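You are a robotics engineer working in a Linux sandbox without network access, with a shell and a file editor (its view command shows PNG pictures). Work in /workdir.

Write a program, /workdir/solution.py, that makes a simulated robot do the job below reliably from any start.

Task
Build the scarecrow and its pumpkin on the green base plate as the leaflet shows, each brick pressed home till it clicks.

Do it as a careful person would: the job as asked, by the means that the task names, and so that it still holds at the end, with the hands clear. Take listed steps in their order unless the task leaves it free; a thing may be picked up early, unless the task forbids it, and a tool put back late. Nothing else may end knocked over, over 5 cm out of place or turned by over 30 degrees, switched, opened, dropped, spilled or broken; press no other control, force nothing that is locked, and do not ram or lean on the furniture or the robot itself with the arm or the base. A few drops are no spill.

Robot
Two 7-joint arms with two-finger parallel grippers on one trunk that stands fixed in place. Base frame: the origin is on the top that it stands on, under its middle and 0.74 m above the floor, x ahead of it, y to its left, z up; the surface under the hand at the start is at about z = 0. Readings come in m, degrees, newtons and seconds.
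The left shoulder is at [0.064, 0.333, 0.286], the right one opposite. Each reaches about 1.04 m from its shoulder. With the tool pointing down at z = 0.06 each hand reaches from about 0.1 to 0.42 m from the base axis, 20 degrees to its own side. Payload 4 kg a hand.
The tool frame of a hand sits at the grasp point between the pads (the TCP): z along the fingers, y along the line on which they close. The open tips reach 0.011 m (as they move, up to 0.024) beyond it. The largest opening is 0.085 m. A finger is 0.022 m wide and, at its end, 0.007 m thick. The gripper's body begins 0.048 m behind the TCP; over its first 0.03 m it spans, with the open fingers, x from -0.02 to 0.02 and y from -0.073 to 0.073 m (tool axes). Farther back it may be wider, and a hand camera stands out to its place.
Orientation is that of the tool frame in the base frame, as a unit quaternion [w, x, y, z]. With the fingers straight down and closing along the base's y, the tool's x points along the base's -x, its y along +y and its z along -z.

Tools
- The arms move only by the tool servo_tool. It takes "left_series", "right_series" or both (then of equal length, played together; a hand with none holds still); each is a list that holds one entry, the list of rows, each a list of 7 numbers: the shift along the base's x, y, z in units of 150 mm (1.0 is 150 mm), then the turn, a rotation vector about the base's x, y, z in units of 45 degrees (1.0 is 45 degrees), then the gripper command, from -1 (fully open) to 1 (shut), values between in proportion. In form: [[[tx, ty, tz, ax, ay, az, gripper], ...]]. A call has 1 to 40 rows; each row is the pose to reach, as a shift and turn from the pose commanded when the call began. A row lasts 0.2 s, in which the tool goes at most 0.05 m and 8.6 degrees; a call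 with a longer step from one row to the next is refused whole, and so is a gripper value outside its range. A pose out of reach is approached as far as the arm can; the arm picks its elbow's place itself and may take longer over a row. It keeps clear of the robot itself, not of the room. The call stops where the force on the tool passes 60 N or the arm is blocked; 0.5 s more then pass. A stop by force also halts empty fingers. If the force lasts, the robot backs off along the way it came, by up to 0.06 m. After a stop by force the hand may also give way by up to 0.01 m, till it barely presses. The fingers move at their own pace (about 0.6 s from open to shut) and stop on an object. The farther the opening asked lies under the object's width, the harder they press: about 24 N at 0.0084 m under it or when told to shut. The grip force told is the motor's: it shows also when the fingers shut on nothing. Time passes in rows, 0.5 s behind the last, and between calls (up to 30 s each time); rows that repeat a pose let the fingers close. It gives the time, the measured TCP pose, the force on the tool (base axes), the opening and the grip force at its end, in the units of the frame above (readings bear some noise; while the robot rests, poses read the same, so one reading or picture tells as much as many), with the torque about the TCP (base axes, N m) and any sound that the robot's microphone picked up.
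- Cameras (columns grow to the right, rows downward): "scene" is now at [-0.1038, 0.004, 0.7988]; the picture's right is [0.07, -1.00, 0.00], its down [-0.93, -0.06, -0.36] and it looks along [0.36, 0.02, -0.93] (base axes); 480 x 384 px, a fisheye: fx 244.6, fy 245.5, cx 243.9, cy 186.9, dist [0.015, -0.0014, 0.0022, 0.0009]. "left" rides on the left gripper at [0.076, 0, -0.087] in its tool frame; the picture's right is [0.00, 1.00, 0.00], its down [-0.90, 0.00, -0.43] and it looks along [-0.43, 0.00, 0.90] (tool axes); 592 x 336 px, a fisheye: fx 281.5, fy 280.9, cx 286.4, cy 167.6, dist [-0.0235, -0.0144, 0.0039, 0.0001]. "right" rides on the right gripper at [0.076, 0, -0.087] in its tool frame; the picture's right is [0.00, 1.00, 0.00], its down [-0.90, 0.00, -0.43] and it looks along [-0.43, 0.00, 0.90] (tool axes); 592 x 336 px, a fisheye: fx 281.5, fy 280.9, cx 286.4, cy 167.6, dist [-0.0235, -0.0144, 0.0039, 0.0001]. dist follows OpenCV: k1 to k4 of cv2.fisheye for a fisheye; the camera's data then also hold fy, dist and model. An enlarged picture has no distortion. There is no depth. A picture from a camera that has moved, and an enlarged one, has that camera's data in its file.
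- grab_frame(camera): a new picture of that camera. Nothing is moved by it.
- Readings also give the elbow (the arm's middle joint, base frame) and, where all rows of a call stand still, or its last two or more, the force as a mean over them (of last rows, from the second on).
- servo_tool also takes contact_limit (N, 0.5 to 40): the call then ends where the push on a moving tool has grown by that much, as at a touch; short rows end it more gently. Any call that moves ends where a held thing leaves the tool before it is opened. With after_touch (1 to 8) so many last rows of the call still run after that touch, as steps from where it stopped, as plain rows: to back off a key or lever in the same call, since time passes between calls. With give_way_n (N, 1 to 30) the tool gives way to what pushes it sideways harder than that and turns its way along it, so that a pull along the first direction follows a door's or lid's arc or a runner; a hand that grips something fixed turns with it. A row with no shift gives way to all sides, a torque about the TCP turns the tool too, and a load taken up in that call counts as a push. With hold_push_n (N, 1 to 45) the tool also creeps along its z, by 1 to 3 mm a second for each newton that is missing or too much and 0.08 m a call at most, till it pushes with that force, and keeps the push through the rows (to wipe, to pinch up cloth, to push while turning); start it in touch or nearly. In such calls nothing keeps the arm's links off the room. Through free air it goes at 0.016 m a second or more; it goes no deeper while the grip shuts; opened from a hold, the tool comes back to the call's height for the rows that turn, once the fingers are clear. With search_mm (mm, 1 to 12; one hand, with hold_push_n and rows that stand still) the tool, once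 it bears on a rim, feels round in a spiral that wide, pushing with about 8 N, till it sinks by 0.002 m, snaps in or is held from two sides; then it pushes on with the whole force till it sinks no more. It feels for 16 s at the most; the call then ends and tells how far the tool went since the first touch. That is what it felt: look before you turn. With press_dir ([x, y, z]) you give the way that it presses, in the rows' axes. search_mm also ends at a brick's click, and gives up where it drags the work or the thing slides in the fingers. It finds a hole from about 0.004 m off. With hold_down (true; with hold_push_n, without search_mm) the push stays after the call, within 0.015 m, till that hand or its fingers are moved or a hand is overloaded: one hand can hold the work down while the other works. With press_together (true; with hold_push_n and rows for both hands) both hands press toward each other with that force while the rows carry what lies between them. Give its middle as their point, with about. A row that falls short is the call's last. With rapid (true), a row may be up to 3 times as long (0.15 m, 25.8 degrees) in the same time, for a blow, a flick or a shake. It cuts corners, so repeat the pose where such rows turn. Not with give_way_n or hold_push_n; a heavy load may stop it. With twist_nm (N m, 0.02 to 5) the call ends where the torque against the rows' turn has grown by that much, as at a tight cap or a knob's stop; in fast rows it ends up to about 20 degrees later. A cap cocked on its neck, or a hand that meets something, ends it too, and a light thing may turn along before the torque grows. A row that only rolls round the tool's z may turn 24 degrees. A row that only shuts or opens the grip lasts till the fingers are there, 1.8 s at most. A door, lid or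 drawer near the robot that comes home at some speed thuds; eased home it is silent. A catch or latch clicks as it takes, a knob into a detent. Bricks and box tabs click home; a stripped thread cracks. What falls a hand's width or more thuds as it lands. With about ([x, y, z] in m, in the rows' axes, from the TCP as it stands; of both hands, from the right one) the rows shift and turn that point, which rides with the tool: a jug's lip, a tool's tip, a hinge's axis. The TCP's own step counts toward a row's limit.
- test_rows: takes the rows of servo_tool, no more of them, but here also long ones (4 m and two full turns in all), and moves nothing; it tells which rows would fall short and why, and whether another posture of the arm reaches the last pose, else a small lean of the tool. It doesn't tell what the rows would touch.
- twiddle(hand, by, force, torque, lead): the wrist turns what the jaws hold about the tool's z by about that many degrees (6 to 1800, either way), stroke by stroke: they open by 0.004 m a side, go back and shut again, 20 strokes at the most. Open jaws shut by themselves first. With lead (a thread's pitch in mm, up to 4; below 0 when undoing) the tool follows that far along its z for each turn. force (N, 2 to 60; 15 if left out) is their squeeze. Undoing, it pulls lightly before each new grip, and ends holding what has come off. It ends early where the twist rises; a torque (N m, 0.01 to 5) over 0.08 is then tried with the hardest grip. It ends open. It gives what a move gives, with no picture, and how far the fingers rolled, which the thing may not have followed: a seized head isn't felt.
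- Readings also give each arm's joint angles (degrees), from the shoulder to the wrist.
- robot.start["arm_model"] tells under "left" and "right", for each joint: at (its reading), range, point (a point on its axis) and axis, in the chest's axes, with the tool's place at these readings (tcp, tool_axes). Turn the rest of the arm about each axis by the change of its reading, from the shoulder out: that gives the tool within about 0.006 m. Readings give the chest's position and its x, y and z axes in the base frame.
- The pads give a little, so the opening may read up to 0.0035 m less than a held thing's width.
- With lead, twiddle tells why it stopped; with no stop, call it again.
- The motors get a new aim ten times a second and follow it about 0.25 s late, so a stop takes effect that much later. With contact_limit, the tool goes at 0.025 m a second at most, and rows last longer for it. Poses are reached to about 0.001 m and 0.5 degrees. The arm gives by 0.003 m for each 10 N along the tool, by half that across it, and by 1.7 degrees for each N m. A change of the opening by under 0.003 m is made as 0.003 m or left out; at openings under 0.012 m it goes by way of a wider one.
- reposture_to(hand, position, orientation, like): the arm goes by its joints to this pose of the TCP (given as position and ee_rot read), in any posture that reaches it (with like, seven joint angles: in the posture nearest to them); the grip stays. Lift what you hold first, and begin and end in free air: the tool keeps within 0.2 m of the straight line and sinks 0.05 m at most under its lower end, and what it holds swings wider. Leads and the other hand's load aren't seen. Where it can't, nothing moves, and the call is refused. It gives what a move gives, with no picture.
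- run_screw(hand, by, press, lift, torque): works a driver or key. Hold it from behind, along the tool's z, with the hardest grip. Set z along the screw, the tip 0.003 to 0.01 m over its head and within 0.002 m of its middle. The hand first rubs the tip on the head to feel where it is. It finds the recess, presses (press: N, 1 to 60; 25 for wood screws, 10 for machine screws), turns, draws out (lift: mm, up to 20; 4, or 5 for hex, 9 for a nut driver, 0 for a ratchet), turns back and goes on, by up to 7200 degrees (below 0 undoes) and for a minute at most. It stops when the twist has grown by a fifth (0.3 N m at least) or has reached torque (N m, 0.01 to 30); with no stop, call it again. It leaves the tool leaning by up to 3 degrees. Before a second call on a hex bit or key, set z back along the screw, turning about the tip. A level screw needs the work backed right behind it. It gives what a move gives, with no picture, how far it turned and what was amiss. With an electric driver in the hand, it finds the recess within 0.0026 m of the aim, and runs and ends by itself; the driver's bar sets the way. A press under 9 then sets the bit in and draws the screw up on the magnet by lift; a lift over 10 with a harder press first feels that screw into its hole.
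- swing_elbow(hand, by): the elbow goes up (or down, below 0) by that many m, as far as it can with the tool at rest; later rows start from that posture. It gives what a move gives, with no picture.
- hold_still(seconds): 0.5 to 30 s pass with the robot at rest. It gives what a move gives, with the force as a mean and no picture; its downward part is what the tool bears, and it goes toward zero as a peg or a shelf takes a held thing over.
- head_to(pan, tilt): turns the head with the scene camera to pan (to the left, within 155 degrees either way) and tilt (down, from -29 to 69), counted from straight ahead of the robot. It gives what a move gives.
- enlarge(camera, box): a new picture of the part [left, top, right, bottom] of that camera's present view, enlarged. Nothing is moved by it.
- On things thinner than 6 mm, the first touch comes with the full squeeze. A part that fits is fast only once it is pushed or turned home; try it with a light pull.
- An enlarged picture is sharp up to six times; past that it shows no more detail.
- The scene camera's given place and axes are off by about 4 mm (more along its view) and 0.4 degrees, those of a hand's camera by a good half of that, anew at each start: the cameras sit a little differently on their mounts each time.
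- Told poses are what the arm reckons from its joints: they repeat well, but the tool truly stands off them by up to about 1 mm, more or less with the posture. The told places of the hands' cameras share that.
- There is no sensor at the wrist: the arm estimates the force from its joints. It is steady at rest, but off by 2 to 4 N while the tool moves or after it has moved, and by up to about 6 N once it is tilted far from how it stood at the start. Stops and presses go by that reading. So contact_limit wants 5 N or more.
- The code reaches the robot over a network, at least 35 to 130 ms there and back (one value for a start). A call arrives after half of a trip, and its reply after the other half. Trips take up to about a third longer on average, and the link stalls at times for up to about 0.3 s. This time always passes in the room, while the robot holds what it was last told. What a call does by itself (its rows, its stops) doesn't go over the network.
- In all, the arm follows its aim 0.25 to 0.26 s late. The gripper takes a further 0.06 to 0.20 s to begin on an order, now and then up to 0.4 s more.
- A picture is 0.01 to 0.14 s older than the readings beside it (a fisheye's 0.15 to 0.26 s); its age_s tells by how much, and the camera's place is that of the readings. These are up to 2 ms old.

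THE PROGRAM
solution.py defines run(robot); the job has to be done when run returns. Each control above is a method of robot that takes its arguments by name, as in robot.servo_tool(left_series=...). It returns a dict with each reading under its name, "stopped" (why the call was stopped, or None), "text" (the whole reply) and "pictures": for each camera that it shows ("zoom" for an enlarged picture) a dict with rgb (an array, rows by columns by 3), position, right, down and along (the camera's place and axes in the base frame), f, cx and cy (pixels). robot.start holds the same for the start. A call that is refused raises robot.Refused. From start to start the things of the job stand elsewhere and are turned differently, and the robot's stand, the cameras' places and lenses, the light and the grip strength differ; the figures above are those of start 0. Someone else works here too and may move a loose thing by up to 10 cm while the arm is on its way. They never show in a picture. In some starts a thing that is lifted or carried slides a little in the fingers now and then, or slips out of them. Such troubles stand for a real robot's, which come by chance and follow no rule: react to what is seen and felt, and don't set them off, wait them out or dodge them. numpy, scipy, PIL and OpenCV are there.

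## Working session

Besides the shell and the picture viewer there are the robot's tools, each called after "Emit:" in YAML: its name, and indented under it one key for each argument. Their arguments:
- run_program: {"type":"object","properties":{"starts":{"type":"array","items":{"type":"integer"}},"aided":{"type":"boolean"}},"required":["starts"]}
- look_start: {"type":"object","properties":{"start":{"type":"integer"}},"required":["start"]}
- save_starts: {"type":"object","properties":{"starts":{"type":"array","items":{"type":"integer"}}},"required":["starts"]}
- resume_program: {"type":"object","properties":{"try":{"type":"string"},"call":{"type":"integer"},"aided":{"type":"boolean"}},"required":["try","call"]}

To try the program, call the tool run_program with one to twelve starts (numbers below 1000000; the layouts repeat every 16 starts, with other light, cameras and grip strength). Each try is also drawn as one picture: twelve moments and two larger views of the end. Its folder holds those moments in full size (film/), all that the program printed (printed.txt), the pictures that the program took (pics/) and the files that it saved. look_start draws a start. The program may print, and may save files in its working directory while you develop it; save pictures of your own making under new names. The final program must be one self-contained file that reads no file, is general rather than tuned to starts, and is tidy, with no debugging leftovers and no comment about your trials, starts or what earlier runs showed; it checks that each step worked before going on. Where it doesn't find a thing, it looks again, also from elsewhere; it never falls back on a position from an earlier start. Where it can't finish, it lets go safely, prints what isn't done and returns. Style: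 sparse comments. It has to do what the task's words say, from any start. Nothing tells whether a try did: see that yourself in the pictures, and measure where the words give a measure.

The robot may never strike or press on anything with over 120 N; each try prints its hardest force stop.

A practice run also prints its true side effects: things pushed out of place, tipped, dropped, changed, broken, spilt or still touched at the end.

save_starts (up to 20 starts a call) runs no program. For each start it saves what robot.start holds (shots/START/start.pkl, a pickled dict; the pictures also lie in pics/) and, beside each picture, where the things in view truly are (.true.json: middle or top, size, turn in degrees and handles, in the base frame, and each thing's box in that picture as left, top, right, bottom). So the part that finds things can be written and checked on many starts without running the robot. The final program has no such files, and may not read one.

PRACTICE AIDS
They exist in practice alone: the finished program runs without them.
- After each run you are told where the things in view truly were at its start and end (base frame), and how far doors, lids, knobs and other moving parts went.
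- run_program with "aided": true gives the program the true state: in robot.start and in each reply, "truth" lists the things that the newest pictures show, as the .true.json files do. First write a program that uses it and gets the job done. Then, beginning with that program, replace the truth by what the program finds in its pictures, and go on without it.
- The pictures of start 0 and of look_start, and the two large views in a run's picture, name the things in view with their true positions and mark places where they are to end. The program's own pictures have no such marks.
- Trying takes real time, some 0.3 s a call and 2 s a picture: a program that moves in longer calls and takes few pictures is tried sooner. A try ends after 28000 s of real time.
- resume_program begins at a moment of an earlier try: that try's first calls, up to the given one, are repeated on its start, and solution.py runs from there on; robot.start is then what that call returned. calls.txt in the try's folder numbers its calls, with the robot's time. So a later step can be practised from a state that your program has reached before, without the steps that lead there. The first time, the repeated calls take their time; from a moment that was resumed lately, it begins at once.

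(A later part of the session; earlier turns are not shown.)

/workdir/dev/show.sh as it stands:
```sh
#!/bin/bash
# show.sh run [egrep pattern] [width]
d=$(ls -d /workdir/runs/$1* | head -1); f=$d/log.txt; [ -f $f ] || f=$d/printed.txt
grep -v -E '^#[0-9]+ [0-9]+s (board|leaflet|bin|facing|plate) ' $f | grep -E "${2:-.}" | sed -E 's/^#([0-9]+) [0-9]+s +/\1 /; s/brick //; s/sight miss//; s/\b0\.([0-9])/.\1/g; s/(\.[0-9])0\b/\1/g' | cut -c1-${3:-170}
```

```bash
cd /workdir; cat src/60_crew.py
```

```text
# ---------------------------------------------------------------- getting about and looking round

PARKING_AZIMUTH = 135
FREE = (0.006, 0.006, 0.006, 5, 5, 5)
LEVEL = (0.006, 0.006, 0.0005, 0.05, 0.05, 5)
CLEARLY = 0.08  # by how much a new fit has to beat an old one


def fit_twice(view, shape, guess, reach=0.003, slack=FREE):
    return Fit(view, shape, Fit(view, shape, guess, slack, reach).frame, slack, 0.0008)


class Crew:
    """The two arms and the three cameras, and what they know of the table."""

    def __init__(self, robot):
        self.robot = robot
        self.ear = Ear()
        self.arms = [Arm(robot, name, self.ear) for name in ("left", "right")]
        self.head, self.head_frame = Lens(robot, "scene"), None
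        self.world = World([arm.chain.shoulder for arm in self.arms])
        self.planner = Planner(self.world, self.arms)
        self.stale = self.head_is_lost = True
        self.pans = itertools.cycle((0, 25, -25))

    def move(self, arm, target, skin=None):
        skin = hand_skin(arm.opening) if skin is None else skin
        routes = arm.chain.routes(arm.joints, arm.aim, target, skin, self.world.solids())
        for path, _ in itertools.islice(routes, 5):
            if arm.can_follow(path):
                return arm.go(path + path[-1:])
        raise NoWay(f"no way for the {arm.name} arm")

    def rise(self, arm):
        if arm.aim[2, 3] < SAFE_HEIGHT - 0.005:
            target = arm.chain.raised(arm.aim, SAFE_HEIGHT, straighten=True)
            try:
                self.move(arm, target)
            except NoWay:
                back = arm.aim @ shift(z=-0.05)
                arm.follow(straight(arm.aim, back) + straight(back, target))

    def swing(self, arm, tool, splits=2):
        """Takes a raised arm by its joints to the perch over a tool pose, if need be in parts."""
        target, joints = arm.chain.perch(tool)
        try:
            arm.reposture(target, joints)
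        except self.robot.Refused:
            if not splits:
                raise NoWay(f"the {arm.name} arm cannot swing round") from None
            halfway = np.mean([arm.chain.polar(frame[:3, 3])[1] for frame in (arm.aim, target)])
            self.swing(arm, arm.chain.toward(halfway), splits - 1)
            self.swing(arm, tool, splits - 1)

    def park(self, arm):
        if not arm.parked:
            self.rise(arm)
            self.swing(arm, arm.chain.toward(PARKING_AZIMUTH * np.sign(arm.chain.shoulder[1])))
            arm.parked = True

    def bring(self, arm, target, directly=False):
        """Takes an empty hand to a pose, with the other arm out of the way."""
        for other in self.arms:
            if other is not arm:
                self.park(other)
        if directly or gap(arm.aim, target)[0] < 0.05 and gap(arm.aim, target)[1] < 20:
            with contextlib.suppress(NoWay):
                return self.move(arm, target)
        self.rise(arm)
        self.swing(arm, target)
        self.move(arm, target)

    def bring_to_view(self, arm, point, distance, lowest=0.08, unlike=None):
        arm.opening = FULL_OPENING
        for tool in itertools.islice(self.planner.viewpoints(arm, point, distance, lowest, unlike), 4):
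            with contextlib.suppress(NoWay), self.planner.trial(arm, tool):
                return self.bring(arm, tool)
        raise NoWay(f"the {arm.name} hand finds no place to look from")

    def learn_white(self, lens, view):
        world = self.world
        points = apply(world.board, np.mgrid[-0.31:0.31:0.01, -0.09:0.09:0.01, BOARD_SIZE[2]:1].reshape(3, -1).T)
        points = points[view.shows(points) & ~hidden(points, view.eye, [s.grown(0.008) for s in world.things()])]
        if len(points) > 20:
            colours = view.colours(points)
            lens.white = view.white = np.median(colours[colours.sum(1) >= np.percentile(colours.sum(1), 40)], 0)

    def look(self, arm, points):
        view = arm.look(points)
        if arm.lens.white is None:
            view.white = self.head.white
            self.learn_white(arm.lens, view)
        return view

    def fit_structure(self, arm, view, radius):
        """The plate with what is built on it, where it was or else within a radius; None if it is not seen."""
        world = self.world
        shape, guess = world.structure(), world.plate

        def fitted(frame):
            if arm.calibrated and world.plate_is_level() and world.off_board(frame[:3, 3]) < -0.05:
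                first = Fit(view, shape, level(frame, PLATE_TOP), LEVEL, 0.003)
                return Fit(view, shape, level(first.frame, PLATE_TOP), LEVEL, 0.0012)
            return fit_twice(view, shape, frame)

        fits = [fitted(guess)]
        for height in (0, -0.006, 0.006):
            if any(fit.agreement > 0.55 for fit in fits):
                break
            plate = locate(view, BASE, guess[:3, 3], radius, lambda point: BOARD_SIZE[2] + height)
            if plate:
                frame = BASE.nearest_twin(plate.frame, guess)
                fits += [fitted(frame @ turn(Z, t)) for t in ((0, 180) if world.built else (0,))]
        best = max(fits, key=lambda fit: fit.agreement + CLEARLY * (fit is fits[0]))
        for _ in range(4):
            # The studs repeat, so a fit can be one stud off.
            other = max((fitted(best.frame @ pose(PITCH * way)) for way in (X, -X, Y, -Y)), key=lambda fit: fit.agreement)
            if other.agreement < best.agreement + CLEARLY:
                break
            note("one stud off", best.agreement, other.agreement)  #D
            best = other
        if len(fits) > 1 or best.agreement < .5: note("structure", len(fits), best.outline, best.detail, best.shown)  #D
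        unmoved = gap(best.frame, guess)[0] < 0.0015 and best.outline > 0.6
        return best if best.agreement > 0.42 or unmoved else None

    def look_at_structure(self, arm, unlike=None):
        """Looks at the plate from above with an empty hand."""
        world = self.world
        height = world.top() - world.plate[2, 3]
        self.bring_to_view(arm, world.plate[:3, 3] + 0.6 * height * Z, 0.2 + 0.45 * height, world.top() + 0.045, unlike)
        corners = [solid.grown(0.012).corners() for solid in world.stack()]
        fit = self.fit_structure(arm, self.look(arm, np.vstack(corners)), 0.04)
        if fit is None:
            raise Missing("the plate is not where it was")
        return fit

    def calibrate(self, arm):
        """Finds how a hand's camera sits on its mount, from two looks at the plate."""
        world = self.world
        first = self.look_at_structure(arm)
        second = self.look_at_structure(arm, unlike=arm.aim)
        seen = [(fit.view.frame, inverse(fit.view.frame) @ fit.frame) for fit in (first, second)]
        flat = world.plate_is_level()

        def plate_at(x):
            return shift(*x[6:8], PLATE_TOP + x[8]) @ turn(Z, x[9])

        def errors(x):
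            weights = np.array([4e-4, 4e-4, 4e-4, 0.004, 0.004, 0.003]) * (1 if flat else [1, 1, 1, 20, 20, 1])
            misses = [difference(camera @ moved(np.eye(4), x[:6]) @ plate, plate_at(x)) / weights for camera, plate in seen]
            return np.r_[np.ravel(misses), x[:3] / [0.003, 0.003, 0.005], x[3:6] / 0.005, x[8] / (1e-4 if flat else 0.003)]

        start = np.r_[np.zeros(6), first.frame[:2, 3], 0, heading(first.frame)]
        result = least_squares(errors, start, x_scale=[1e-3] * 9 + [0.1])
        note("calibration", arm.name, result.x[:3] * 1e3, np.degrees(result.x[3:6]), "worst", np.abs(result.fun).max(), first.agreement, second.agreement, arm.lens.white)  #D
        if np.abs(result.fun).max() > 6:
            world.plate = level(second.frame, world.plate[2, 3])
            raise Trouble("the two looks at the plate disagree")
        arm.lens.correction = moved(np.eye(4), result.x[:6])
        offset = (plate_at(result.x) - world.plate)[:3, 3] * [1, 1, 0]
        if not any(other.calibrated for other in self.arms) and np.linalg.norm(offset) < 0.02:
            world.nudge(offset)
            self.head.correction = inverse(self.head_frame) @ pose(offset) @ self.head_frame
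        world.plate, arm.calibrated = plate_at(result.x), True

    def head_view(self, points):
        view = self.head.picture(self.head_frame, points)[0]
        arms = self.world.trunk[len(MAST):] + [solid for arm in self.arms for solid in arm.body()]
        view.screens = [solid.grown(0.009) for solid in MAST] + [solid.grown(-0.25 * solid.half.min()) for solid in arms]
        return view

    def survey(self):
        """Parks the arms and goes over the whole table with the head camera."""
        world = self.world
        for arm in self.arms:
            self.park(arm)
        if self.head_is_lost:
            self.robot.head_to(pan=next(self.pans), tilt=68.5)
            self.head_frame = camera_frame(self.robot.grab_frame(camera="scene")["pictures"]["scene"])
        self.head_is_lost = True
        self.find_furniture()
        centres = np.array([(x, y, 0.0) for x in (0.2, 0.62) for y in (-0.57, -0.19, 0.19, 0.57)])
        tiles = [self.head_view(disc(centre, 0.27)) for centre in centres]
        if not (self.find_plate(tiles) or self.find_plate(self.views_from_hands())):
            raise Missing("the plate is not in sight")
        self.head_is_lost, found = False, []
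        for centre, tile in zip(centres, tiles):
            tile.screens += [s.grown(0.004) for s in world.tower()]
            found += bricks_in(tile, world.floor,
                               lambda p: apart(centre, p) < apart(centres, p).min() + 0.02 and self.in_reach(p), 0.6)
        out_of_sight = [b for b in world.loose if hidden(b.solid.corners(), tiles[0].eye, tiles[0].screens).mean() > 0.3]
        world.loose = []
        self.merge([world.grounded(self.levelled(brick), tiles[0].eye) for brick in found] + out_of_sight)
        self.stale = False
        note_stock(world)  #D

    def in_reach(self, point):
        return point[0] > -0.055 and self.world.off_board(point) < 0.29

    def find_furniture(self):
        """Finds the board, the leaflet and the bin, each first in a wide view and then in a close one."""
        world = self.world
        wide = self.head_view(disc((0.3, 0, 0), 1.0))
        links = np.vstack([np.linspace(*arm.chain.forward(arm.joints)[1][[1, 3]], 30) for arm in self.arms])
        grey = np.median(wide.colours(links[wide.contains(wide.project(links))]), 0)

        def find(probes, period, allowed):
            rough = find_pale(wide, paleness(wide, grey), probes, period, allowed)[0]
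            view = self.head_view(apply(rough, probes(0.07).reshape(-1, 3)))
            view.screens = wide.screens
            frame, score = find_pale(view, paleness(view, grey), probes, period, lambda p: apart(p, rough[:3, 3]) < 0.07)
            note(probes.__name__[:-7], rough[:2, 3] * 1e3, frame[:2, 3] * 1e3, heading(frame), score, view.f)  #D
            return frame if score > 0.25 else None, view

        board, view = find(board_probes, 180, lambda places: np.abs(places[:, 1]) < 0.6)
        if board is not None:
            world.board = board
        if world.board is None:
            raise Missing("the board is not in sight")
        self.learn_white(self.head, view)
        for name, probes, period, solids in (("leaflet", leaflet_probes, 360, LEAFLET), ("bin", bin_probes, 90, BIN)):
            frame = find(probes, period, lambda places: np.abs(world.off_board(places) - 0.22) < 0.15)[0]
            if frame is not None:
                setattr(world, name, frame)
                wide.screens = wide.screens + [solid.placed(frame) for solid in solids]

    def views_from_hands(self):
        """Wide views of the board's two halves, each from the nearer hand."""
        views = []
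        for point in apply(self.world.board, [-0.16 * X, 0.16 * X]):
            arm = self.arms_for(point)[0]
            with contextlib.suppress(NoWay):
                self.bring_to_view(arm, point, 0.4, lowest=0.22)
                views.append(self.look(arm, disc(point, 0.28)))
        return views

    def find_plate(self, tiles):
        """Takes the plate's pose from the best of some wide views. Returns whether it shows in any."""
        world, seen = self.world, []
        for tile in tiles:
            tile.screens += [s.grown(0.003) for s in world.furniture()]
            for point in coloured_spots(tile, "green")[:1]:
                if self.in_reach(point) and tile.contains(tile.project(disc(point, 0.04))).all():
                    plate = locate(tile, BASE, point, BASE.radius, lambda p: BOARD_SIZE[2])
                    if plate:
                        note("green", plate.middle * 1e3, plate.merit)  #D
                        seen.append((plate.merit, plate.frame, tile))
        if not seen:
            return False
        _, frame, tile = max(seen, key=lambda entry: entry[0])
        frame = level(frame, PLATE_TOP)
        if world.plate is not None:
            frame = BASE.nearest_twin(frame, world.plate)
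            if world.built and gap(frame, world.plate)[1] > 10:
                frame = max(frame, frame @ turn(Z, 180), key=lambda f: Fit(tile, world.structure(), f, [0.003] * 3 + [2] * 3).outline)
        if world.plate is None or gap(frame, world.plate)[0] > 0.008 or gap(frame, world.plate)[1] > 3:
            world.plate = frame
        return True

    def levelled(self, brick):
        """From afar, tilts are trusted only at the board's edge."""
        edge = self.world.off_board(brick.solid.corners())
        if lean(brick.frame) < 25 and (edge.min() > 0.003 or edge.max() < 0):
            attitude = turn(Z, heading(brick.frame))
            brick.frame = resting(brick.kind, attitude, brick.middle, self.world.floor(brick.middle))
        return brick

    def merge(self, bricks):
        """Adds bricks to those known; of two in one place the one that was seen better stays."""
        kept = []
        for brick in sorted(bricks + self.world.loose, key=lambda b: -b.merit):
            if all(min(brick.solid.distance(b.middle), b.solid.distance(brick.middle)) > 0.004 for b in kept):
                kept.append(brick)
        self.world.loose = kept

    def take_stock(self, arm, point, radius):
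        """Takes a picture with a hand's camera and brings the bricks within a radius of a point up to date."""
        world = self.world
        view = self.look(arm, np.vstack([disc(point + z * Z, radius) for z in (-0.01, 0.02)]))
        view.screens += world.trunk + [s.grown(0.002) for s in world.tower() + world.furniture()]
        found = bricks_in(view, world.floor, lambda p: apart(p, point) < radius and self.in_reach(p), 0.8)
        followed = [refine(view, b.kind, b.frame, 0.004) for b in world.loose if apart(b.middle, point) < radius]
        found = [b for b in found if b.merit > 0.45]
        found += [Brick(b.kind, b.frame, b.merit + CLEARLY) for b in followed
                  if b.merit > (0.5 if world.off_plate(b.middle) < 0 else 0.62)]
        found = [world.grounded(brick, view.eye) for brick in found]
        for brick in found:
            if brick.merit > 0.57 and (view.shows(brick.solid.corners()).mean() > 0.7 or apart(brick.middle, point) < 0.02):
                brick.merit += 1
        world.loose = [b for b in world.loose if not view.shows(b.solid.grown(0.005).corners()).all()
                       or apart(b.middle, point) > radius - 0.015]
        for brick in world.loose:
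            brick.merit = min(brick.merit, 0.99)
        self.merge(found)
        return [brick for brick in found if brick in world.loose]

    def look_on_structure(self, arm, kind):
        """Looks for a brick that has come to lie on what is built."""
        world = self.world
        fit = self.look_at_structure(arm)
        world.plate, view, tower = fit.frame, fit.view, world.tower()
        view.screens += [solid for step, solid in zip(world.built, tower) if step.kind is kind]
        seen = []
        for support, frame in [(BASE, world.plate)] + [(step.kind, world.plate @ step.seat) for step in world.built]:
            floor = frame[2, 3] + STUD_HEIGHT
            brick = locate(view, kind, apply(frame, 0.012 * Z), support.radius, lambda point: floor)
            if brick and brick.merit > 0.55 and all(solid.distance(brick.middle) > 0.001 for solid in tower):
                seen.append(brick)
        note("on structure", [(b.middle.round(3), round(b.merit, 2)) for b in seen])  #D
        self.merge(sorted(seen, key=lambda brick: brick.merit)[-1:])

    def blind_spots(self):
        """Points on the table that the head camera cannot see, nearest to the board first."""
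        world = self.world
        grid = np.mgrid[0.02:0.95:0.02, -0.8:0.8:0.02, 0.012:1].reshape(3, -1).T
        solids = world.trunk + world.furniture() + world.tower()
        screens = solids + [s for arm in self.arms if arm.parked for s in arm.body()]
        free = np.min([s.distance(grid) for s in solids], 0) > 0.015
        points = grid[free & hidden(grid, self.head_frame[:3, 3], screens) & (world.off_board(grid) < 0.2)]
        return points[np.argsort(world.off_board(points))]

    def arms_for(self, point):
        return sorted(self.arms, key=lambda a: abs(a.chain.polar(point)[0] - 0.4) - 0.1 * a.calibrated + 0.1 * a.parked)

    def arm_at(self, point):
        """The arm that is at work, or else the one that is best placed for a point."""
        arm = min(self.arms_for(point), key=lambda a: a.parked)
        self.ready(arm)
        return arm

    def look_round(self, point, again=False):
        for arm in self.arms_for(point):
            with contextlib.suppress(NoWay):
                self.ready(arm)
                self.bring_to_view(arm, point, 0.3, unlike=arm.aim if again else None)
                found = self.take_stock(arm, point, 0.15)
                note("search", point * 1e3, [b.kind.name for b in found])  #D
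                return

    def comb(self, points, kind):
        """Looks round some points, in their order, until a brick of a kind shows."""
        while len(points) and not self.world.surely_has(kind):
            point = points[apart(points, points[0]) < 0.12][:60].mean(0)
            points = points[1:][apart(points[1:], point) > 0.1]
            self.look_round(point)

    def search(self, kind):
        """Looks for a brick with the hands' cameras, first where the head camera sees badly."""
        world = self.world
        for arm in self.arms:
            self.park(arm)
        doubtful = [b.middle for b in world.loose if b.kind.colour == kind.colour and b.merit < 0.62]
        self.comb(np.vstack(doubtful + [self.blind_spots()]), kind)
        if not world.surely_has(kind):
            self.look_on_structure(self.arm_at(world.plate[:3, 3]), kind)
        everywhere = np.mgrid[0.0:0.95:0.05, -0.8:0.8:0.05, 0.012:1].reshape(3, -1).T
        everywhere = everywhere[np.argsort(world.off_board(everywhere))]
        self.comb(everywhere[world.off_board(everywhere) < 0.27], kind)
        if not world.of_kind(kind):
            raise Stuck(f"no {kind.name} is to be found")

    def ready(self, arm):
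        """Calibrates a hand's camera, unless that is done or it cannot look at the plate. Returns whether it did."""
        if arm.calibrated:
            return False
        with contextlib.suppress(NoWay):
            self.calibrate(arm)
        return arm.calibrated
```

```bash
cd /workdir; cat src/70_job.py src/80_run.py
```

```text
# ---------------------------------------------------------------- handling bricks

PARTING_PRESS, LIGHT_PRESS, GRIP_PRESS, TOP_PRESS = 7, 17, 25, 42  # N
STUD_FORCE = 3.6  # N that it may take at most to push a brick over one stud
ENTERED, HALF_IN, SEATED = 0.0035, 0.0023, 0.0015  # heights over the seat
DABS = [(0, 0)] * 3 + [0.0006 * turn(Z, angle)[:2, 0] for angle in (0, 180, 60, 240, 120, 300)]


def pressing_force(step):
    """Less for the bricks that overhang."""
    return TOP_PRESS if abs(step.seat[0, 3]) < 0.04 else GRIP_PRESS


class Load:
    """A brick in a hand; held is its pose in the tool's frame."""

    def __init__(self, plan):
        self.arm, self.kind, self.grasp, self.goal = plan.arm, plan.brick.kind, plan.grasp, plan.goal
        self.held, self.setbacks = inverse(plan.grasp.tool), 0

    def is_held(self):
        return abs(self.arm.width - self.grasp.width) < 0.005

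    def check(self):
        if not self.is_held():
            raise Trouble(f"the {self.kind.name} is not between the fingers")

    def skin(self):
        return np.vstack([hand_skin(self.grasp.width), apply(self.held, self.kind.skin)])

    def fit(self, view):
        """Finds the brick in a picture from its hand, also if it has slid."""
        guess, tips = view.tool @ self.held, view.tool @ shift(z=0.015)
        slides = itertools.product((0, -0.004, 0.004, -0.008, 0.008), (0, 0.004, -0.004, 0.008), (0, -8, 8, -18, 18))
        fits = []
        for x, z, pitch in sorted(slides, key=lambda s: abs(s[0]) + abs(s[1]) + 0.0004 * abs(s[2])):
            slid = tips @ shift(x, 0, z) @ turn(Y, pitch) @ inverse(tips) @ guess
            fits.append(fit_twice(view, self.kind.shape, slid, 0.002))
            if fits[-1].agreement > 0.5:
                break
        best = max(fits, key=lambda fit: fit.agreement)
        note_held(self, view, best, len(fits))  #D
        self.held = inverse(view.tool) @ best.frame
        return best.frame


class Handler(Crew):
    load, unpressed = None, False

    def approach(self, plan):
        with self.planner.trial(plan.arm, plan.tool):
            self.bring(plan.arm, plan.approach)

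    def look_closely(self, plan, replan):
        """Goes over a brick and plans anew from a close look, till the hand is where the plan begins."""
        arm, kind = plan.arm, plan.brick.kind
        for _ in range(4):
            arm.opening = max(plan.grasp.opening, 0.06)
            self.approach(plan)
            point = plan.brick.middle
            for radius in (kind.radius + 0.035, 0.17):
                found = [brick for brick in self.take_stock(arm, point, radius) if brick.kind is kind]
                if found:
                    break
            else:
                self.world.forget(plan.brick)
                raise (Missing if plan.brick.merit > 0.6 else Trouble)(f"the {kind.name} is not where it was")
            brick = min(found, key=lambda b: apart(b.middle, point))
            note("  seen", (brick.middle - point) * 1e3, "z", brick.solid.corners()[:, 2].min() * 1e3, "lean", lean(brick.frame), "merit", brick.merit)  #D
            plan = replan(brick, [arm])
            if plan is None:
                raise Trouble(f"the {arm.name} hand cannot take the {kind.name}")
            note_plan(plan)  #D
            distance, angle = gap(plan.approach, arm.aim)
            if distance < 0.025 and angle < 15 and brick.merit > 1:
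                return plan
        self.approach(plan)
        return plan

    def pick(self, plan):
        arm, name = plan.arm, plan.brick.kind.name
        arm.opening = plan.grasp.opening
        near = plan.tool @ shift(z=-0.028)
        path = straight(arm.aim, plan.approach) + straight(plan.approach, near)
        self.planner.barred.append((arm, plan.tool))
        if not arm.can_follow(path + [plan.tool]):
            raise NoWay(f"the {arm.name} hand does not get to the {name}")
        arm.go(path)
        if arm.feel_toward(plan.tool) > 0.002:
            arm.follow(straight(arm.aim, plan.approach))
            raise Trouble(f"the fingers met something at the {name}")
        arm.grip(0)
        load = Load(plan)
        if not load.is_held():
            arm.grip(plan.grasp.opening)
            arm.follow(straight(arm.aim, plan.approach))
            seen = [brick.kind for brick in self.take_stock(arm, plan.brick.middle, 0.17)]
            raise (Trouble if load.kind in seen else Missing)(f"the fingers missed the {name}")
        self.load = load
        self.planner.barred.clear()
        self.world.forget(plan.brick)
        arm.go(straight(arm.aim, lifted(plan.tool), 0.02))
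        load.check()

    def release(self):
        load, self.load = self.load, None
        load.arm.grip(min(load.grasp.width + 2 * RELEASE_GAP, FULL_OPENING))

    def sight(self, seat, touching=False):
        """One picture of the held brick over the structure. Returns the tool's pose with the brick seated."""
        world, load = self.world, self.load
        arm, kind = load.arm, load.kind
        load.check()
        brick = kind.hull.placed(arm.tool @ load.held)
        below = kind.hull.placed(world.plate @ seat).grown(0.016)
        view = arm.look(np.vstack([brick.grown(0.006).corners(), below.corners(), disc(world.plate[:3, 3], 0.05)]))
        view.screens.append(kind.hull.placed(load.fit(view)).grown(0.0005))
        structure = self.fit_structure(arm, view, 0.06)
        if structure:
            note_sight(world, load, seat, view, structure)  #D
            world.plate = structure.frame
        elif not touching:
            raise Missing("the plate is not where it was")
        return moved(arm.tool, difference(world.plate @ seat @ inverse(load.held), view.tool))

    def hover(self, goal, seat):
        """Brings the held brick to just over its seat, looking on the way."""
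        load, arm = self.load, self.load.arm
        self.move(arm, self.planner.above(goal, load.kind, load.held), load.skin())
        seated = self.sight(seat)
        if apart(seated[:3, 3], arm.aim[:3, 3]) > 0.012 or gap(seated, arm.aim)[1] > 25:
            raise Missing(f"the {load.kind.name} is too far from its seat")
        for height in (0.045, 0.012):
            rise = arm.aim[2, 3] - seated[2, 3]
            if rise > height + 0.02:
                across = straight(arm.aim, shift(z=rise) @ seated)
                down = straight(across[-1], shift(z=height) @ seated, 0.015)
                arm.go(across + down + down[-1:])
                seated = self.sight(seat)
        arm.settle(shift(z=0.007) @ seated)
        return seated

    def engage(self, step, seat, seated):
        """Sets the brick down and presses, anew till it slips onto the studs. Returns its height over the seat."""
        load, arm = self.load, self.load.arm
        count, force = len(self.world.built) + 1, GRIP_PRESS
        for offset in DABS:
            fingers = apply(shift(z=HALF_IN) @ seated, hand_skin(load.grasp.width + 0.002))
            if clearance(fingers, self.world.stack()) < 0:
                arm.back_off(0.03)
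                raise Trouble(f"the {load.kind.name} lies too deep between the fingers")
            arm.dab(shift(*offset, 0.0015) @ seated, 0.0055)
            load.check()
            note("  dab", difference(arm.tool, seated)[:3] * 1e3, arm.force[2])  #D
            arm.press(LIGHT_PRESS, seated[2, 3] - 0.002, count)
            if STUD_FORCE * step.studs > LIGHT_PRESS or arm.tool[2, 3] - seated[2, 3] < ENTERED:
                arm.press(force, arm.tool[2, 3] - 0.0012, count)
            arm.dwell(count)
            held, seated = load.held, self.sight(seat, touching=True)
            height = arm.tool[2, 3] - seated[2, 3]
            if self.ear.home >= count or height < (HALF_IN if force > STUD_FORCE * step.studs else ENTERED):
                break
            if height > 0.007:
                arm.back_off(0.03)
                raise Trouble(f"something is under the {load.kind.name}")
            if gap(held, load.held)[0] > 0.001:
                force = LIGHT_PRESS
            # It stands on the studs: their known height tells how far the picture erred along the line of sight.
            ray = arm.tool[:3, :3] @ (load.held[:3, 3] - CAMERA_MOUNT[:3, 3])
            seated = pose(ray / ray[2] * np.clip(height - STUD_HEIGHT, -0.0007, 0.0007)) @ seated
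            arm.unload()
        return height

    def set_brick(self, goal):
        world, load = self.world, self.load
        arm, seat = load.arm, inverse(world.plate) @ goal.frame
        seated = self.hover(goal, seat)
        self.ear.home = min(self.ear.home, len(world.built))
        height = self.engage(goal.step, seat, seated)
        arm.unload(keep=PARTING_PRESS)
        self.release()
        if self.ear.home > len(world.built) and height < SEATED:
            world.built.append(goal.step)
        else:
            world.loose.append(Brick(load.kind, shift(z=height) @ world.plate @ seat))
            self.unpressed = True
        arm.back_off(self.planner.above(goal, load.kind, load.held)[2, 3] - arm.tool[2, 3])

    def press_on(self, arm, frame, force, count):
        """Presses with the shut fingers till so many bricks are home. Returns how high over a seat they came to rest."""
        arm.grip(0)
        for tool in itertools.islice(self.planner.pressing_poses(arm, apply(frame, STUD_HEIGHT * Z)), 6):
            with contextlib.suppress(NoWay):
                self.bring(arm, shift(z=0.028) @ tool, directly=not arm.parked)
                break
        else:
            raise NoWay(f"the {arm.name} hand does not get over the brick")
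        arm.settle(shift(z=0.0055) @ tool)
        arm.press(force, tool[2, 3] - 0.007, count)
        arm.dwell(count)
        height = arm.tool[2, 3] - tool[2, 3]
        note("  felt", height * 1e3)  #D
        arm.back_off(0.035)
        return height

    def press_home(self, step, brick):
        """Presses on a brick that stands loose on its seat, till it clicks or is felt to be quite down."""
        world, arm = self.world, self.arm_at(brick.middle)
        count = len(world.built) + 1
        self.ear.home, self.unpressed = min(self.ear.home, count - 1), False
        for more in (0, 6):
            for spot in step.spots:
                height = self.press_on(arm, world.plate @ step.seat @ spot, pressing_force(step) + more, count)
                if self.ear.home >= count or not -0.004 < height < HALF_IN:
                    break
            if self.ear.home >= count:
                break
            before, world.plate = world.plate, self.look_at_structure(arm).frame
            if height < -0.004 or gap(before, world.plate)[0] > 0.004:
                world.forget(brick)
                return self.find_dropped(arm, step.kind, (world.plate @ step.seat)[:3, 3])
            if height > HALF_IN:
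                raise Trouble(f"the {step.name} does not go down")
        else:
            print(f"The {step.name} was pressed quite down, but no click was heard.")
            self.ear.home += 1
        world.forget(brick)
        world.built.append(step)

    def put_down(self, goal):
        load, arm = self.load, self.load.arm
        self.move(arm, self.planner.above(goal, load.kind, load.held), load.skin())
        load.check()
        load.fit(arm.look(load.kind.hull.placed(arm.tool @ load.held).grown(0.015).corners()))
        tool = goal.frame @ inverse(load.held)
        arm.go(straight(arm.aim, shift(z=0.028) @ tool))
        self.lower_and_let_go(shift(z=-0.001) @ tool)

    def lower_and_let_go(self, tool):
        load, arm = self.load, self.load.arm
        arm.feel_toward(tool)
        load.check()
        self.world.loose.append(Brick(load.kind, arm.tool @ load.held))
        self.release()
        arm.go(straight(arm.aim, lifted(arm.aim), 0.02))

    def deliver(self, goal):
        self.load.goal = goal
        if goal.step:
            self.set_brick(goal)
        else:
            with self.planner.trial(self.load.arm, goal.frame @ self.load.grasp.tool):
                self.put_down(goal)

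    def find_dropped(self, arm, kind, point):
        """Looks for a brick round the point over which it left the fingers."""
        world = self.world
        known, below = len(world.of_kind(kind)), point * [1, 1, 0] + 0.015 * Z
        looks = [lambda: self.look_round(below), lambda: self.look_round(below, again=True)]
        if world.off_plate(point) < 0.1:
            looks.insert(0 if world.off_plate(point) < 0.01 else 1, lambda: self.look_on_structure(arm, kind))
        self.stale = self.unpressed = True
        self.rise(arm)
        for look in looks:
            look()
            if len(world.of_kind(kind)) > known:
                self.stale = False
                return

    def find_plate_again(self):
        """Lifts the hand that holds a brick and looks for the plate with its camera, or else with the head's."""
        load, arm = self.load, self.load.arm
        self.rise(arm)
        round_about = disc(self.world.plate[:3, 3], 0.27)
        view = arm.look(round_about)
        view.screens.append(load.kind.hull.placed(view.tool @ load.held).grown(0.001))
        if not (self.find_plate([view]) or self.find_plate([self.head_view(round_about)])):
            load.setbacks += 2


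# ---------------------------------------------------------------- the job

class Job(Handler):
    def carry_out(self, plan, replan):
        note_plan(plan)  #D
        if self.ready(plan.arm):
            return
        plan = self.look_closely(plan, replan)
        self.pick(plan)
        self.deliver(plan.goal)
        if not plan.goal.step:
            self.planner.worst_direct = np.inf

    def move_aside(self, bricks):
        """Moves the first of some bricks that can be taken to a free place. Returns whether there was one."""
        for brick in bricks:
            plan = self.planner.aside(brick, self.arms)
            if plan:
                self.carry_out(plan, self.planner.aside)
                return True
        return False

    def place_load(self):
        """Finds a new way for a brick that is still in the hand."""
        load, arm, planner = self.load, self.load.arm, self.planner
        load.setbacks += 1
        brick, step = Brick(load.kind, arm.tool @ load.held), load.goal.step
        grasp = Grasp(inverse(load.held), load.grasp.width, load.grasp.opening, 0)
        choices = [planner.seats(step)] if step and load.setbacks < 3 else []
        if load.setbacks < 6:
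            choices += [planner.put_downs(brick, upward(load.kind, frame), [arm]) for frame in (load.goal.frame, brick.frame)]
        for goals in choices:
            goal = planner.best_goal(arm, arm.joints, arm.aim, load.kind, grasp, goals, self.world.solids())[1]
            if goal:
                return self.deliver(goal)
        self.lower_and_let_go(shift(z=-brick.solid.corners()[:, 2].min()) @ arm.aim)

    def recover(self):
        """Empties the hands and brings what is known of the table up to date."""
        if self.load and self.load.is_held():
            if self.stale:
                self.find_plate_again()
            self.place_load()
        elif self.load:
            arm, kind = self.load.arm, self.load.kind
            self.release()
            self.find_dropped(arm, kind, arm.tool[:3, 3])
        if self.stale:
            self.survey()
        if self.ear.home < len(self.world.built):
            self.mend()

    def mend(self):
        """Puts things right after a joint was heard to come apart: notes what has come off and presses the rest."""
        world = self.world
        arm = self.arm_at(world.plate[:3, 3])
        fit = self.look_at_structure(arm)
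        world.plate, view = fit.frame, fit.view
        for step in world.uncovered():
            points = apply(world.plate @ step.seat, step.kind.studs * [0.3, 0.3, 0])
            points = points[view.shows(points) & ~hidden(points + 0.005 * Z, view.eye, world.tower())]
            note("  there?", step.name, likeness(view.colours(points), view.white, step.kind.colour) if len(points) else None)  #D
            if len(points) and likeness(view.colours(points), view.white, step.kind.colour).max() < 0.1:
                world.built.remove(step)
                raise Missing(f"the {step.name} has come off")
        count = len(world.built)
        for step in world.uncovered():
            for spot in step.spots:
                with contextlib.suppress(NoWay):
                    if self.ear.home < count:
                        self.press_on(arm, world.plate @ step.seat @ spot, pressing_force(step), count)
        if self.ear.home < count:
            print("A joint popped and did not click again when it was pressed.")
            self.ear.home = count

    def advance(self, step):
        """Makes one move toward the next step of the leaflet."""
        world, planner = self.world, self.planner
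        if not world.of_kind(step.kind):
            self.search(step.kind)
        seat = world.plate @ step.seat
        for brick in world.of_kind(step.kind):
            distance, angle = gap(step.kind.nearest_twin(brick.frame, seat), shift(z=0.003) @ seat)
            if distance < 0.0045 and angle < 4 and self.unpressed:
                return self.press_home(step, brick)
        if self.move_aside([brick for brick in world.strays() if brick.kind is not step.kind]):
            return
        bricks = [brick for brick in world.strays() if brick.kind is step.kind] or world.of_kind(step.kind)
        replan = functools.partial(planner.toward, step)
        plans = [plan for plan in (replan(brick, self.arms) for brick in bricks) if plan]
        best = min(plans, key=lambda p: p.cost + (0 if p.goal.step else 3) - 4 * min(p.brick.merit, 0.6), default=None)
        if best is None:
            self.clear_round(bricks[0])
        elif best.goal.step or np.isfinite(planner.worst_direct) or lean(best.brick.frame) > 45:
            self.carry_out(best, replan)
        elif not self.move_aside([b for b in world.loose if b is not best.brick and world.off_plate(b.middle) < 0.06]):
            self.carry_out(best, replan)

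    def clear_round(self, brick):
        """Looks again at a brick that cannot be taken as it lies, or else makes room round it."""
        world, solid = self.world, brick.solid
        if self.planner.barred:
            return self.planner.barred.clear()
        if brick.merit < 1:
            self.look_round(brick.middle)
        if brick in world.loose:
            others = sorted((b for b in world.loose if b is not brick), key=lambda b: solid.distance(b.middle))
            if not self.move_aside([b for b in others if solid.distance(b.middle) < 0.08]):
                world.forget(brick)
                raise Missing(f"the {brick.kind.name} cannot be taken")

    def make_room(self):
        """Moves a brick away that the scarecrow would box in. Returns whether there is none left."""
        return not self.move_aside(brick for brick in self.world.loose if self.planner.boxed_in(brick, self.arms))

    def persist(self, action, tries):
        """Repeats an action, putting right what goes wrong, till it returns that it is done."""
        for _ in range(tries):
            try:
                self.recover()
                if action():
                    return True
            except (Trouble, self.robot.Refused) as trouble:
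                note("!!", trouble)  #D
                self.stale |= isinstance(trouble, Missing)
        return False

    def build(self, step):
        """Makes a move toward a step, or toward an earlier one that has come off. Returns whether it is built."""
        if step not in self.world.built:
            self.advance(self.world.next_step())
        return step in self.world.built

    def work(self):
        if not self.persist(lambda: self.planner.choose_facing(self.arms) or True, 6):
            raise Stuck("the board and the plate are not to be found")
        for _ in range(2 * len(STEPS)):
            self.persist(lambda: True, 6)
            step = self.world.next_step()
            if step is None:
                return
            if step.kind is HIPS:
                self.persist(self.make_room, 5)
            self.planner.worst_direct = 3.5
            if not self.persist(functools.partial(self.build, step), 20):
                raise Stuck(f"the {step.name} could not be set")
        raise Stuck("bricks keep coming off")

    def clear_hands(self):
        for _ in range(6):
            with contextlib.suppress(Trouble, self.robot.Refused):
                if self.load and self.load.is_held():
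                    self.load.setbacks = max(self.load.setbacks, 3)
                    self.place_load()
                for arm in self.arms:
                    self.park(arm)
                return


def run(robot):
    robot = spy(robot)  #D
    job = Job(robot)
    try:
        job.work()
    except Stuck as reason:
        left = ", ".join(step.name for step in STEPS if step not in job.world.built)
        print(f"Not finished: {reason}. Still to be set: {left}.")
    job.clear_hands()
```

```bash
cd /workdir; export OMP_NUM_THREADS=1 OPENBLAS_NUM_THREADS=1; cat dev/pics.py; dev/show.sh 047_start154 . 200 | sed -n 1,60p
```

```text
import sys; sys.path.insert(0,'/workdir/dev')
from common import *
import cv2,numpy as np
R=Replay(sys.argv[1]); ims=[]
for n in map(int,sys.argv[2:]):
    while R.log[n][0] not in('enlarge','grab_frame'): n-=1
    p=list(R.reply(n)['pictures'].values())[0]; im=cv2.resize(p['rgb'][...,::-1],(500,int(500*p['rgb'].shape[0]/p['rgb'].shape[1]))); im=np.pad(im,((0,max(0,500-im.shape[0])),(0,0),(0,0)))[:500].copy(); cv2.putText(im,str(n),(5,20),0,.7,(0,0,255),2); ims.append(im)
while len(ims)%3 and len(ims)>3: ims.append(ims[0]*0)
cv2.imwrite('/tmp/m.png',np.vstack([np.hstack(ims[i:i+3]) for i in range(0,len(ims),3)]))
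20 green [275 -210 12] .73
20 11 blue 2x6 384,2 0 .88; red 2x4 399,-441 1 .88; red 2x8 303,-43 0 .87; orange round 130,-14 0 .82; blue 2x2 329,120 15 .8; orange round 189,104 0 .78; black 2x4 plate 387,-367 1 .74; blue 2x2 449,
24 structure 2 .75 .89 1.0
30 structure 2 .94 .88 1.0
30 calibration right [.81 1.35 -1.32] [.05 .08 .03] worst .45 .8 .9 [136 123 102]
36 search [215 -518 12] ['brown 2x3 brick', 'brown 2x3 brick', 'black 2x2 brick']
36 plan right brown 2x3 [185 -564 10] -> left boot cost 1.72 tilt 10.71 w 63
42 seen [-.36 .87 -.44] z .28 lean .21 merit 1.94
42 plan right brown 2x3 [184 -563 9.95] -> left boot cost 1.75 tilt 10.2 w 63
49 > F [-1.1 -.6 -1.1] z 180.7 w 2.4 ['stopped in row 3 (right hand): the held thing left the tool; the commanded pose is now the measured one']
49 !! the right arm stopped: stopped in row 3 (right hand): the held thing left the tool; the commanded pose is now the measured one
56 search [184 -570 15] ['brown 2x3 brick']
56 plan right brown 2x3 [177 -594 10] -> left boot cost 2.26 tilt 1.21 w 47
62 seen [-.82 .21 -.46] z -.0 lean .2 merit 1.93
62 plan right brown 2x3 [177 -593 9.7] -> [352 -510 28] cost .84 tilt .2 w 47
72 held slid [1.0 .2] n1 sup [.91 .76]
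76 plan right brown 2x3 [352 -510 18] -> left boot cost .78 tilt 9.8 w 47
79 seen [.11 .19 .29] z 9.0 lean .0 merit 2.0
79 plan right brown 2x3 [352 -510 19] -> left boot cost .6 tilt 10.19 w 47
87 one stud off .7 .89
87  [-15 -.3 43 .0 -.5 .2] slid [2.2 .7] n1 sup [.93 .82] plate [16 .4] [.87 .92]
87 !! the brown 2x3 is too far from its seat
90 green [283 -217 12] .89
93 one stud off .78 .88
93  [-14 -.6 45 .3 .2 -.2] slid [.0 .1] n1 sup [.93 .8] plate [15 .5] [.87 .89]
93 !! the brown 2x3 is too far from its seat
96 green [283 -217 13] .89
99  [2.1 -.3 44 -.3 -.1 -.4] slid [.0 .1] n1 sup [.89 .82] plate [.8 .3] [.72 .92]
101  [1.6 .2 12 -.2 .0 .2] slid [.3 .1] n1 sup [.85 .85] plate [.4 .0] [.67 .82]
103 dab [-.33 .05 3.68] 7.0
106 press .0:6 .4:11 1.6:13 3.3:16 | side [1.3 1.1] moved [.1 -.2] CLICK
108  [.1 -.1 .4 -.3 .2 .3] slid [.0 .1] n1 sup [.73 .84] plate [.6 .1] [.68 .83]
126 green [283 -216 11] .69
126 12 brown 2x3 73,-446 1 .99; red 2x4 407,-447 1 .88; red 2x8 311,-49 0 .88; blue 2x6 392,-3 0 .88; orange round 139,-20 0 .82; blue 2x2 337,114 15 .8; orange round 197,99 0 .78; black 2x4 plate 395
126 plan right brown 2x3 [73 -447 9.92] -> right boot cost 3.01 tilt 30.94 w 63
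130 seen [.5 .92 -.03] z .11 lean .61 merit 1.94
130 plan right brown 2x3 [74 -446 9.89] -> right boot cost 2.61 tilt 31.39 w 63
138  [-.5 -.2 49 -.0 .2 -.1] slid [.6 .6] n1 sup [.76 .93] plate [.5 .1] [.84 .71]
140  [-.3 -.1 11 -.1 .1 -.1] slid [.1 .2] n1 sup [.74 .92] plate [.4 .1] [.74 .62]
142 dab [-.42 .26 3.6] 5.9
145 press .0:5 .3:11 1.7:12 3.4:13 | side [1.0 .6] moved [.1 .0] CLICK
147  [.3 -.1 .3 -.1 .2 .0] slid [.1 .1] n1 sup [.74 .88] plate [.3 .0] [.78 .65]
150 plan right blue 2x2 [457 65 9.6] -> left leg cost .55 tilt 10.0 w 47
156 seen [2.11 1.32 .12] z .0 lean .35 merit 1.95
156 plan right blue 2x2 [459 66 9.72] -> left leg cost .56 tilt 10.09 w 47
164  [-1.0 .1 45 -.6 -.1 .3] slid [.6 .5] n1 sup [.94 .66] plate [.9 .1] [.75 .83]
166  [1.0 -.3 13 -.1 .2 .3] slid [.3 .2] n1 sup [.95 .61] plate [.4 .1] [.74 .77]
168 dab [-.21 .11 3.31] 5.3
171 press .0:5 .3:10 2.5:10 3.0:14 | side [1.7 .0] moved [.2 .0] CLICK
173  [.1 .0 .6 -.1 .4 -.1] slid [.2 .3] n1 sup [.79 .68] plate [.1 .0] [.74 .78]
176 plan right blue 2x2 [338 115 15] -> right leg cost .58 tilt 9.82 w 47
181 seen [.0 1.58 -.5] z .04 lean 13.8 merit 1.93
181 plan right blue 2x2 [338 116 15] -> right leg cost .66 tilt 10.85 w 47
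189  [.3 .4 49 -.0 .1 -.1] slid [.2 .2] n1 sup [.93 .67] plate [.3 .0] [.81 .77]
191  [.6 -.7 12 .1 .1 -.1] slid [.2 .1] n1 sup [.94 .67] plate [.3 .0] [.8 .76]
193 dab [-.41 -.04 3.36] 6.4
195 press .0:5 .5:9 3.0:8 | side [.3 .2] moved [.0 .1] CLICK
197  [.1 -.1 .7 .0 .1 .1] slid [.1 .1] n1 sup [.9 .66] plate [.2 .2] [.9 .78]
200 plan left blue 2x6 [393 -3.08 19] -> hips cost .48 tilt .0 w 47
207 structure 3 .77 .83 1.0
```

```bash
cd /workdir; export OMP_NUM_THREADS=1 OPENBLAS_NUM_THREADS=1; python3 dev/pics.py 047_start154 87 90 93 99; cat dev/fits.py dev/showfit.py dev/t_alias.py
```

```text
"fits.py RUN N...: replays a run's own program and pickles (view, held frame, plate) at each sight -> /tmp/fits_RUN.pkl"
import sys; sys.path.insert(0,'/workdir/dev')
from common import *
import numpy as np, io, contextlib
r=Replay(sys.argv[1]); g={}; last=int(sys.argv[2]) if len(sys.argv)>2 else 10**6
exec(open(r.dir+'/solution.py').read(),g); g['_log']=lambda *a:None
class Done(BaseException): pass
out=[]
def note_sight(w,load,seat,view,st):
    out.append(dict(n=r.n,rgb=view.rgb,frame=view.frame,f=view.f,c=view.centre,tool=view.tool,held=load.held,grasp=load.grasp.tool,width=load.arm.width,kind=load.kind.name,plate=st.frame,seat=seat,built=len(w.built),armtool=load.arm.tool,white=view.white))
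    if r.n>=last: raise Done
g['note_sight']=note_sight
J=g['Job'](r)
try:
    with contextlib.redirect_stdout(io.StringIO()): J.work()
except (Done,Exception) as e: print('end',repr(e))
pickle.dump(out,open(f'/tmp/fits_{sys.argv[1]}.pkl','wb')); print(len(out))
import sys; sys.path.insert(0,'/workdir/dev')
from common import *
import numpy as np, cv2
g=load(); F=pickle.load(open(f'/tmp/fits_{sys.argv[1]}.pkl','rb')); K={k.name:k for k in g['KINDS']}; ims=[]
for n in map(int,sys.argv[2:]):
    d=[d for d in F if d['n']==n][0]; v=g['View'](d['rgb'],d['frame'],d['f'],*d['c']); k=K[d['kind']]; fr=d['tool']@d['held']
    p=v.project(g['apply'](fr,k.hull.corners())); c=(p.min(0)+p.max(0))/2; h=int(np.ptp(p,axis=0).max()*.75); s=750/(2*h)
    M=np.array([[s,0,375-s*c[0]],[0,s,375-s*c[1]]]); im=cv2.warpAffine((255*(d['rgb'][...,::-1]/255.)**.5).astype(np.uint8),M,(750,750),flags=cv2.INTER_CUBIC)
    for shape,f,col in((k.shape,fr,(0,255,255)),):
        ed=shape.seen_from(g['apply'](g['inverse'](f),v.eye))
        for q in v.project(g['apply'](f,ed[:,:3]))@M[:,:2].T+M[:,2]: cv2.circle(im,(int(round(q[0])),int(round(q[1]))),1,col,-1)
    cv2.putText(im,str(n),(5,20),0,.7,(0,0,255),2); ims.append(im)
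    print(n,g['_d'](d['held'],g['inverse'](d['grasp'])).round(1), 'in tool',(d['held'][:3,3]*1e3).round(1))
while len(ims)%2 and len(ims)>2: ims.append(ims[0]*0)
cv2.imwrite('/tmp/m.png',np.vstack([np.hstack(ims[i:i+2]) for i in range(0,len(ims),2)]))
import sys; sys.path.insert(0,'/workdir/dev')
from common import *
import numpy as np, io, contextlib
for run in sys.argv[1:]:
    r=Replay(run); g={}
    exec(open(r.dir+'/solution.py').read(),g); g['_log']=lambda *a:None
    orig=g['Crew'].fit_structure; rows=[]
    def fs(self,arm,view,radius):
        f=orig(self,arm,view,radius)
        if f:
            t=time.time()
            o=[g['Fit'](view,f.shape,f.frame@g['pose'](.016*w),g['LEVEL'],.0012) for w in (g['X'],-g['X'],g['Y'],-g['Y'])]
            b=max(o,key=lambda q:q.agreement)
            rows.append((r.n,len(self.world.built),f.agreement,b.agreement,f.shown,time.time()-t))
        return f
    g['Crew'].fit_structure=fs
    J=g['Job'](r)
    try:
        with contextlib.redirect_stdout(io.StringIO()): J.work()
    except Exception as e: print('ended',repr(e)[:80])
    a=np.array(rows); d=a[:,2]-a[:,3]
    print(run,len(a),'margin min %.2f med %.2f'%(d.min(),np.median(d)),'true min %.2f'%a[:,2].min(),'alias max %.2f'%a[:,3].max(),'t %.2f'%a[:,5].mean(),[tuple(np.round(x[:5],2).tolist()) for x in a[np.argsort(d)[:2]]],flush=True)
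```

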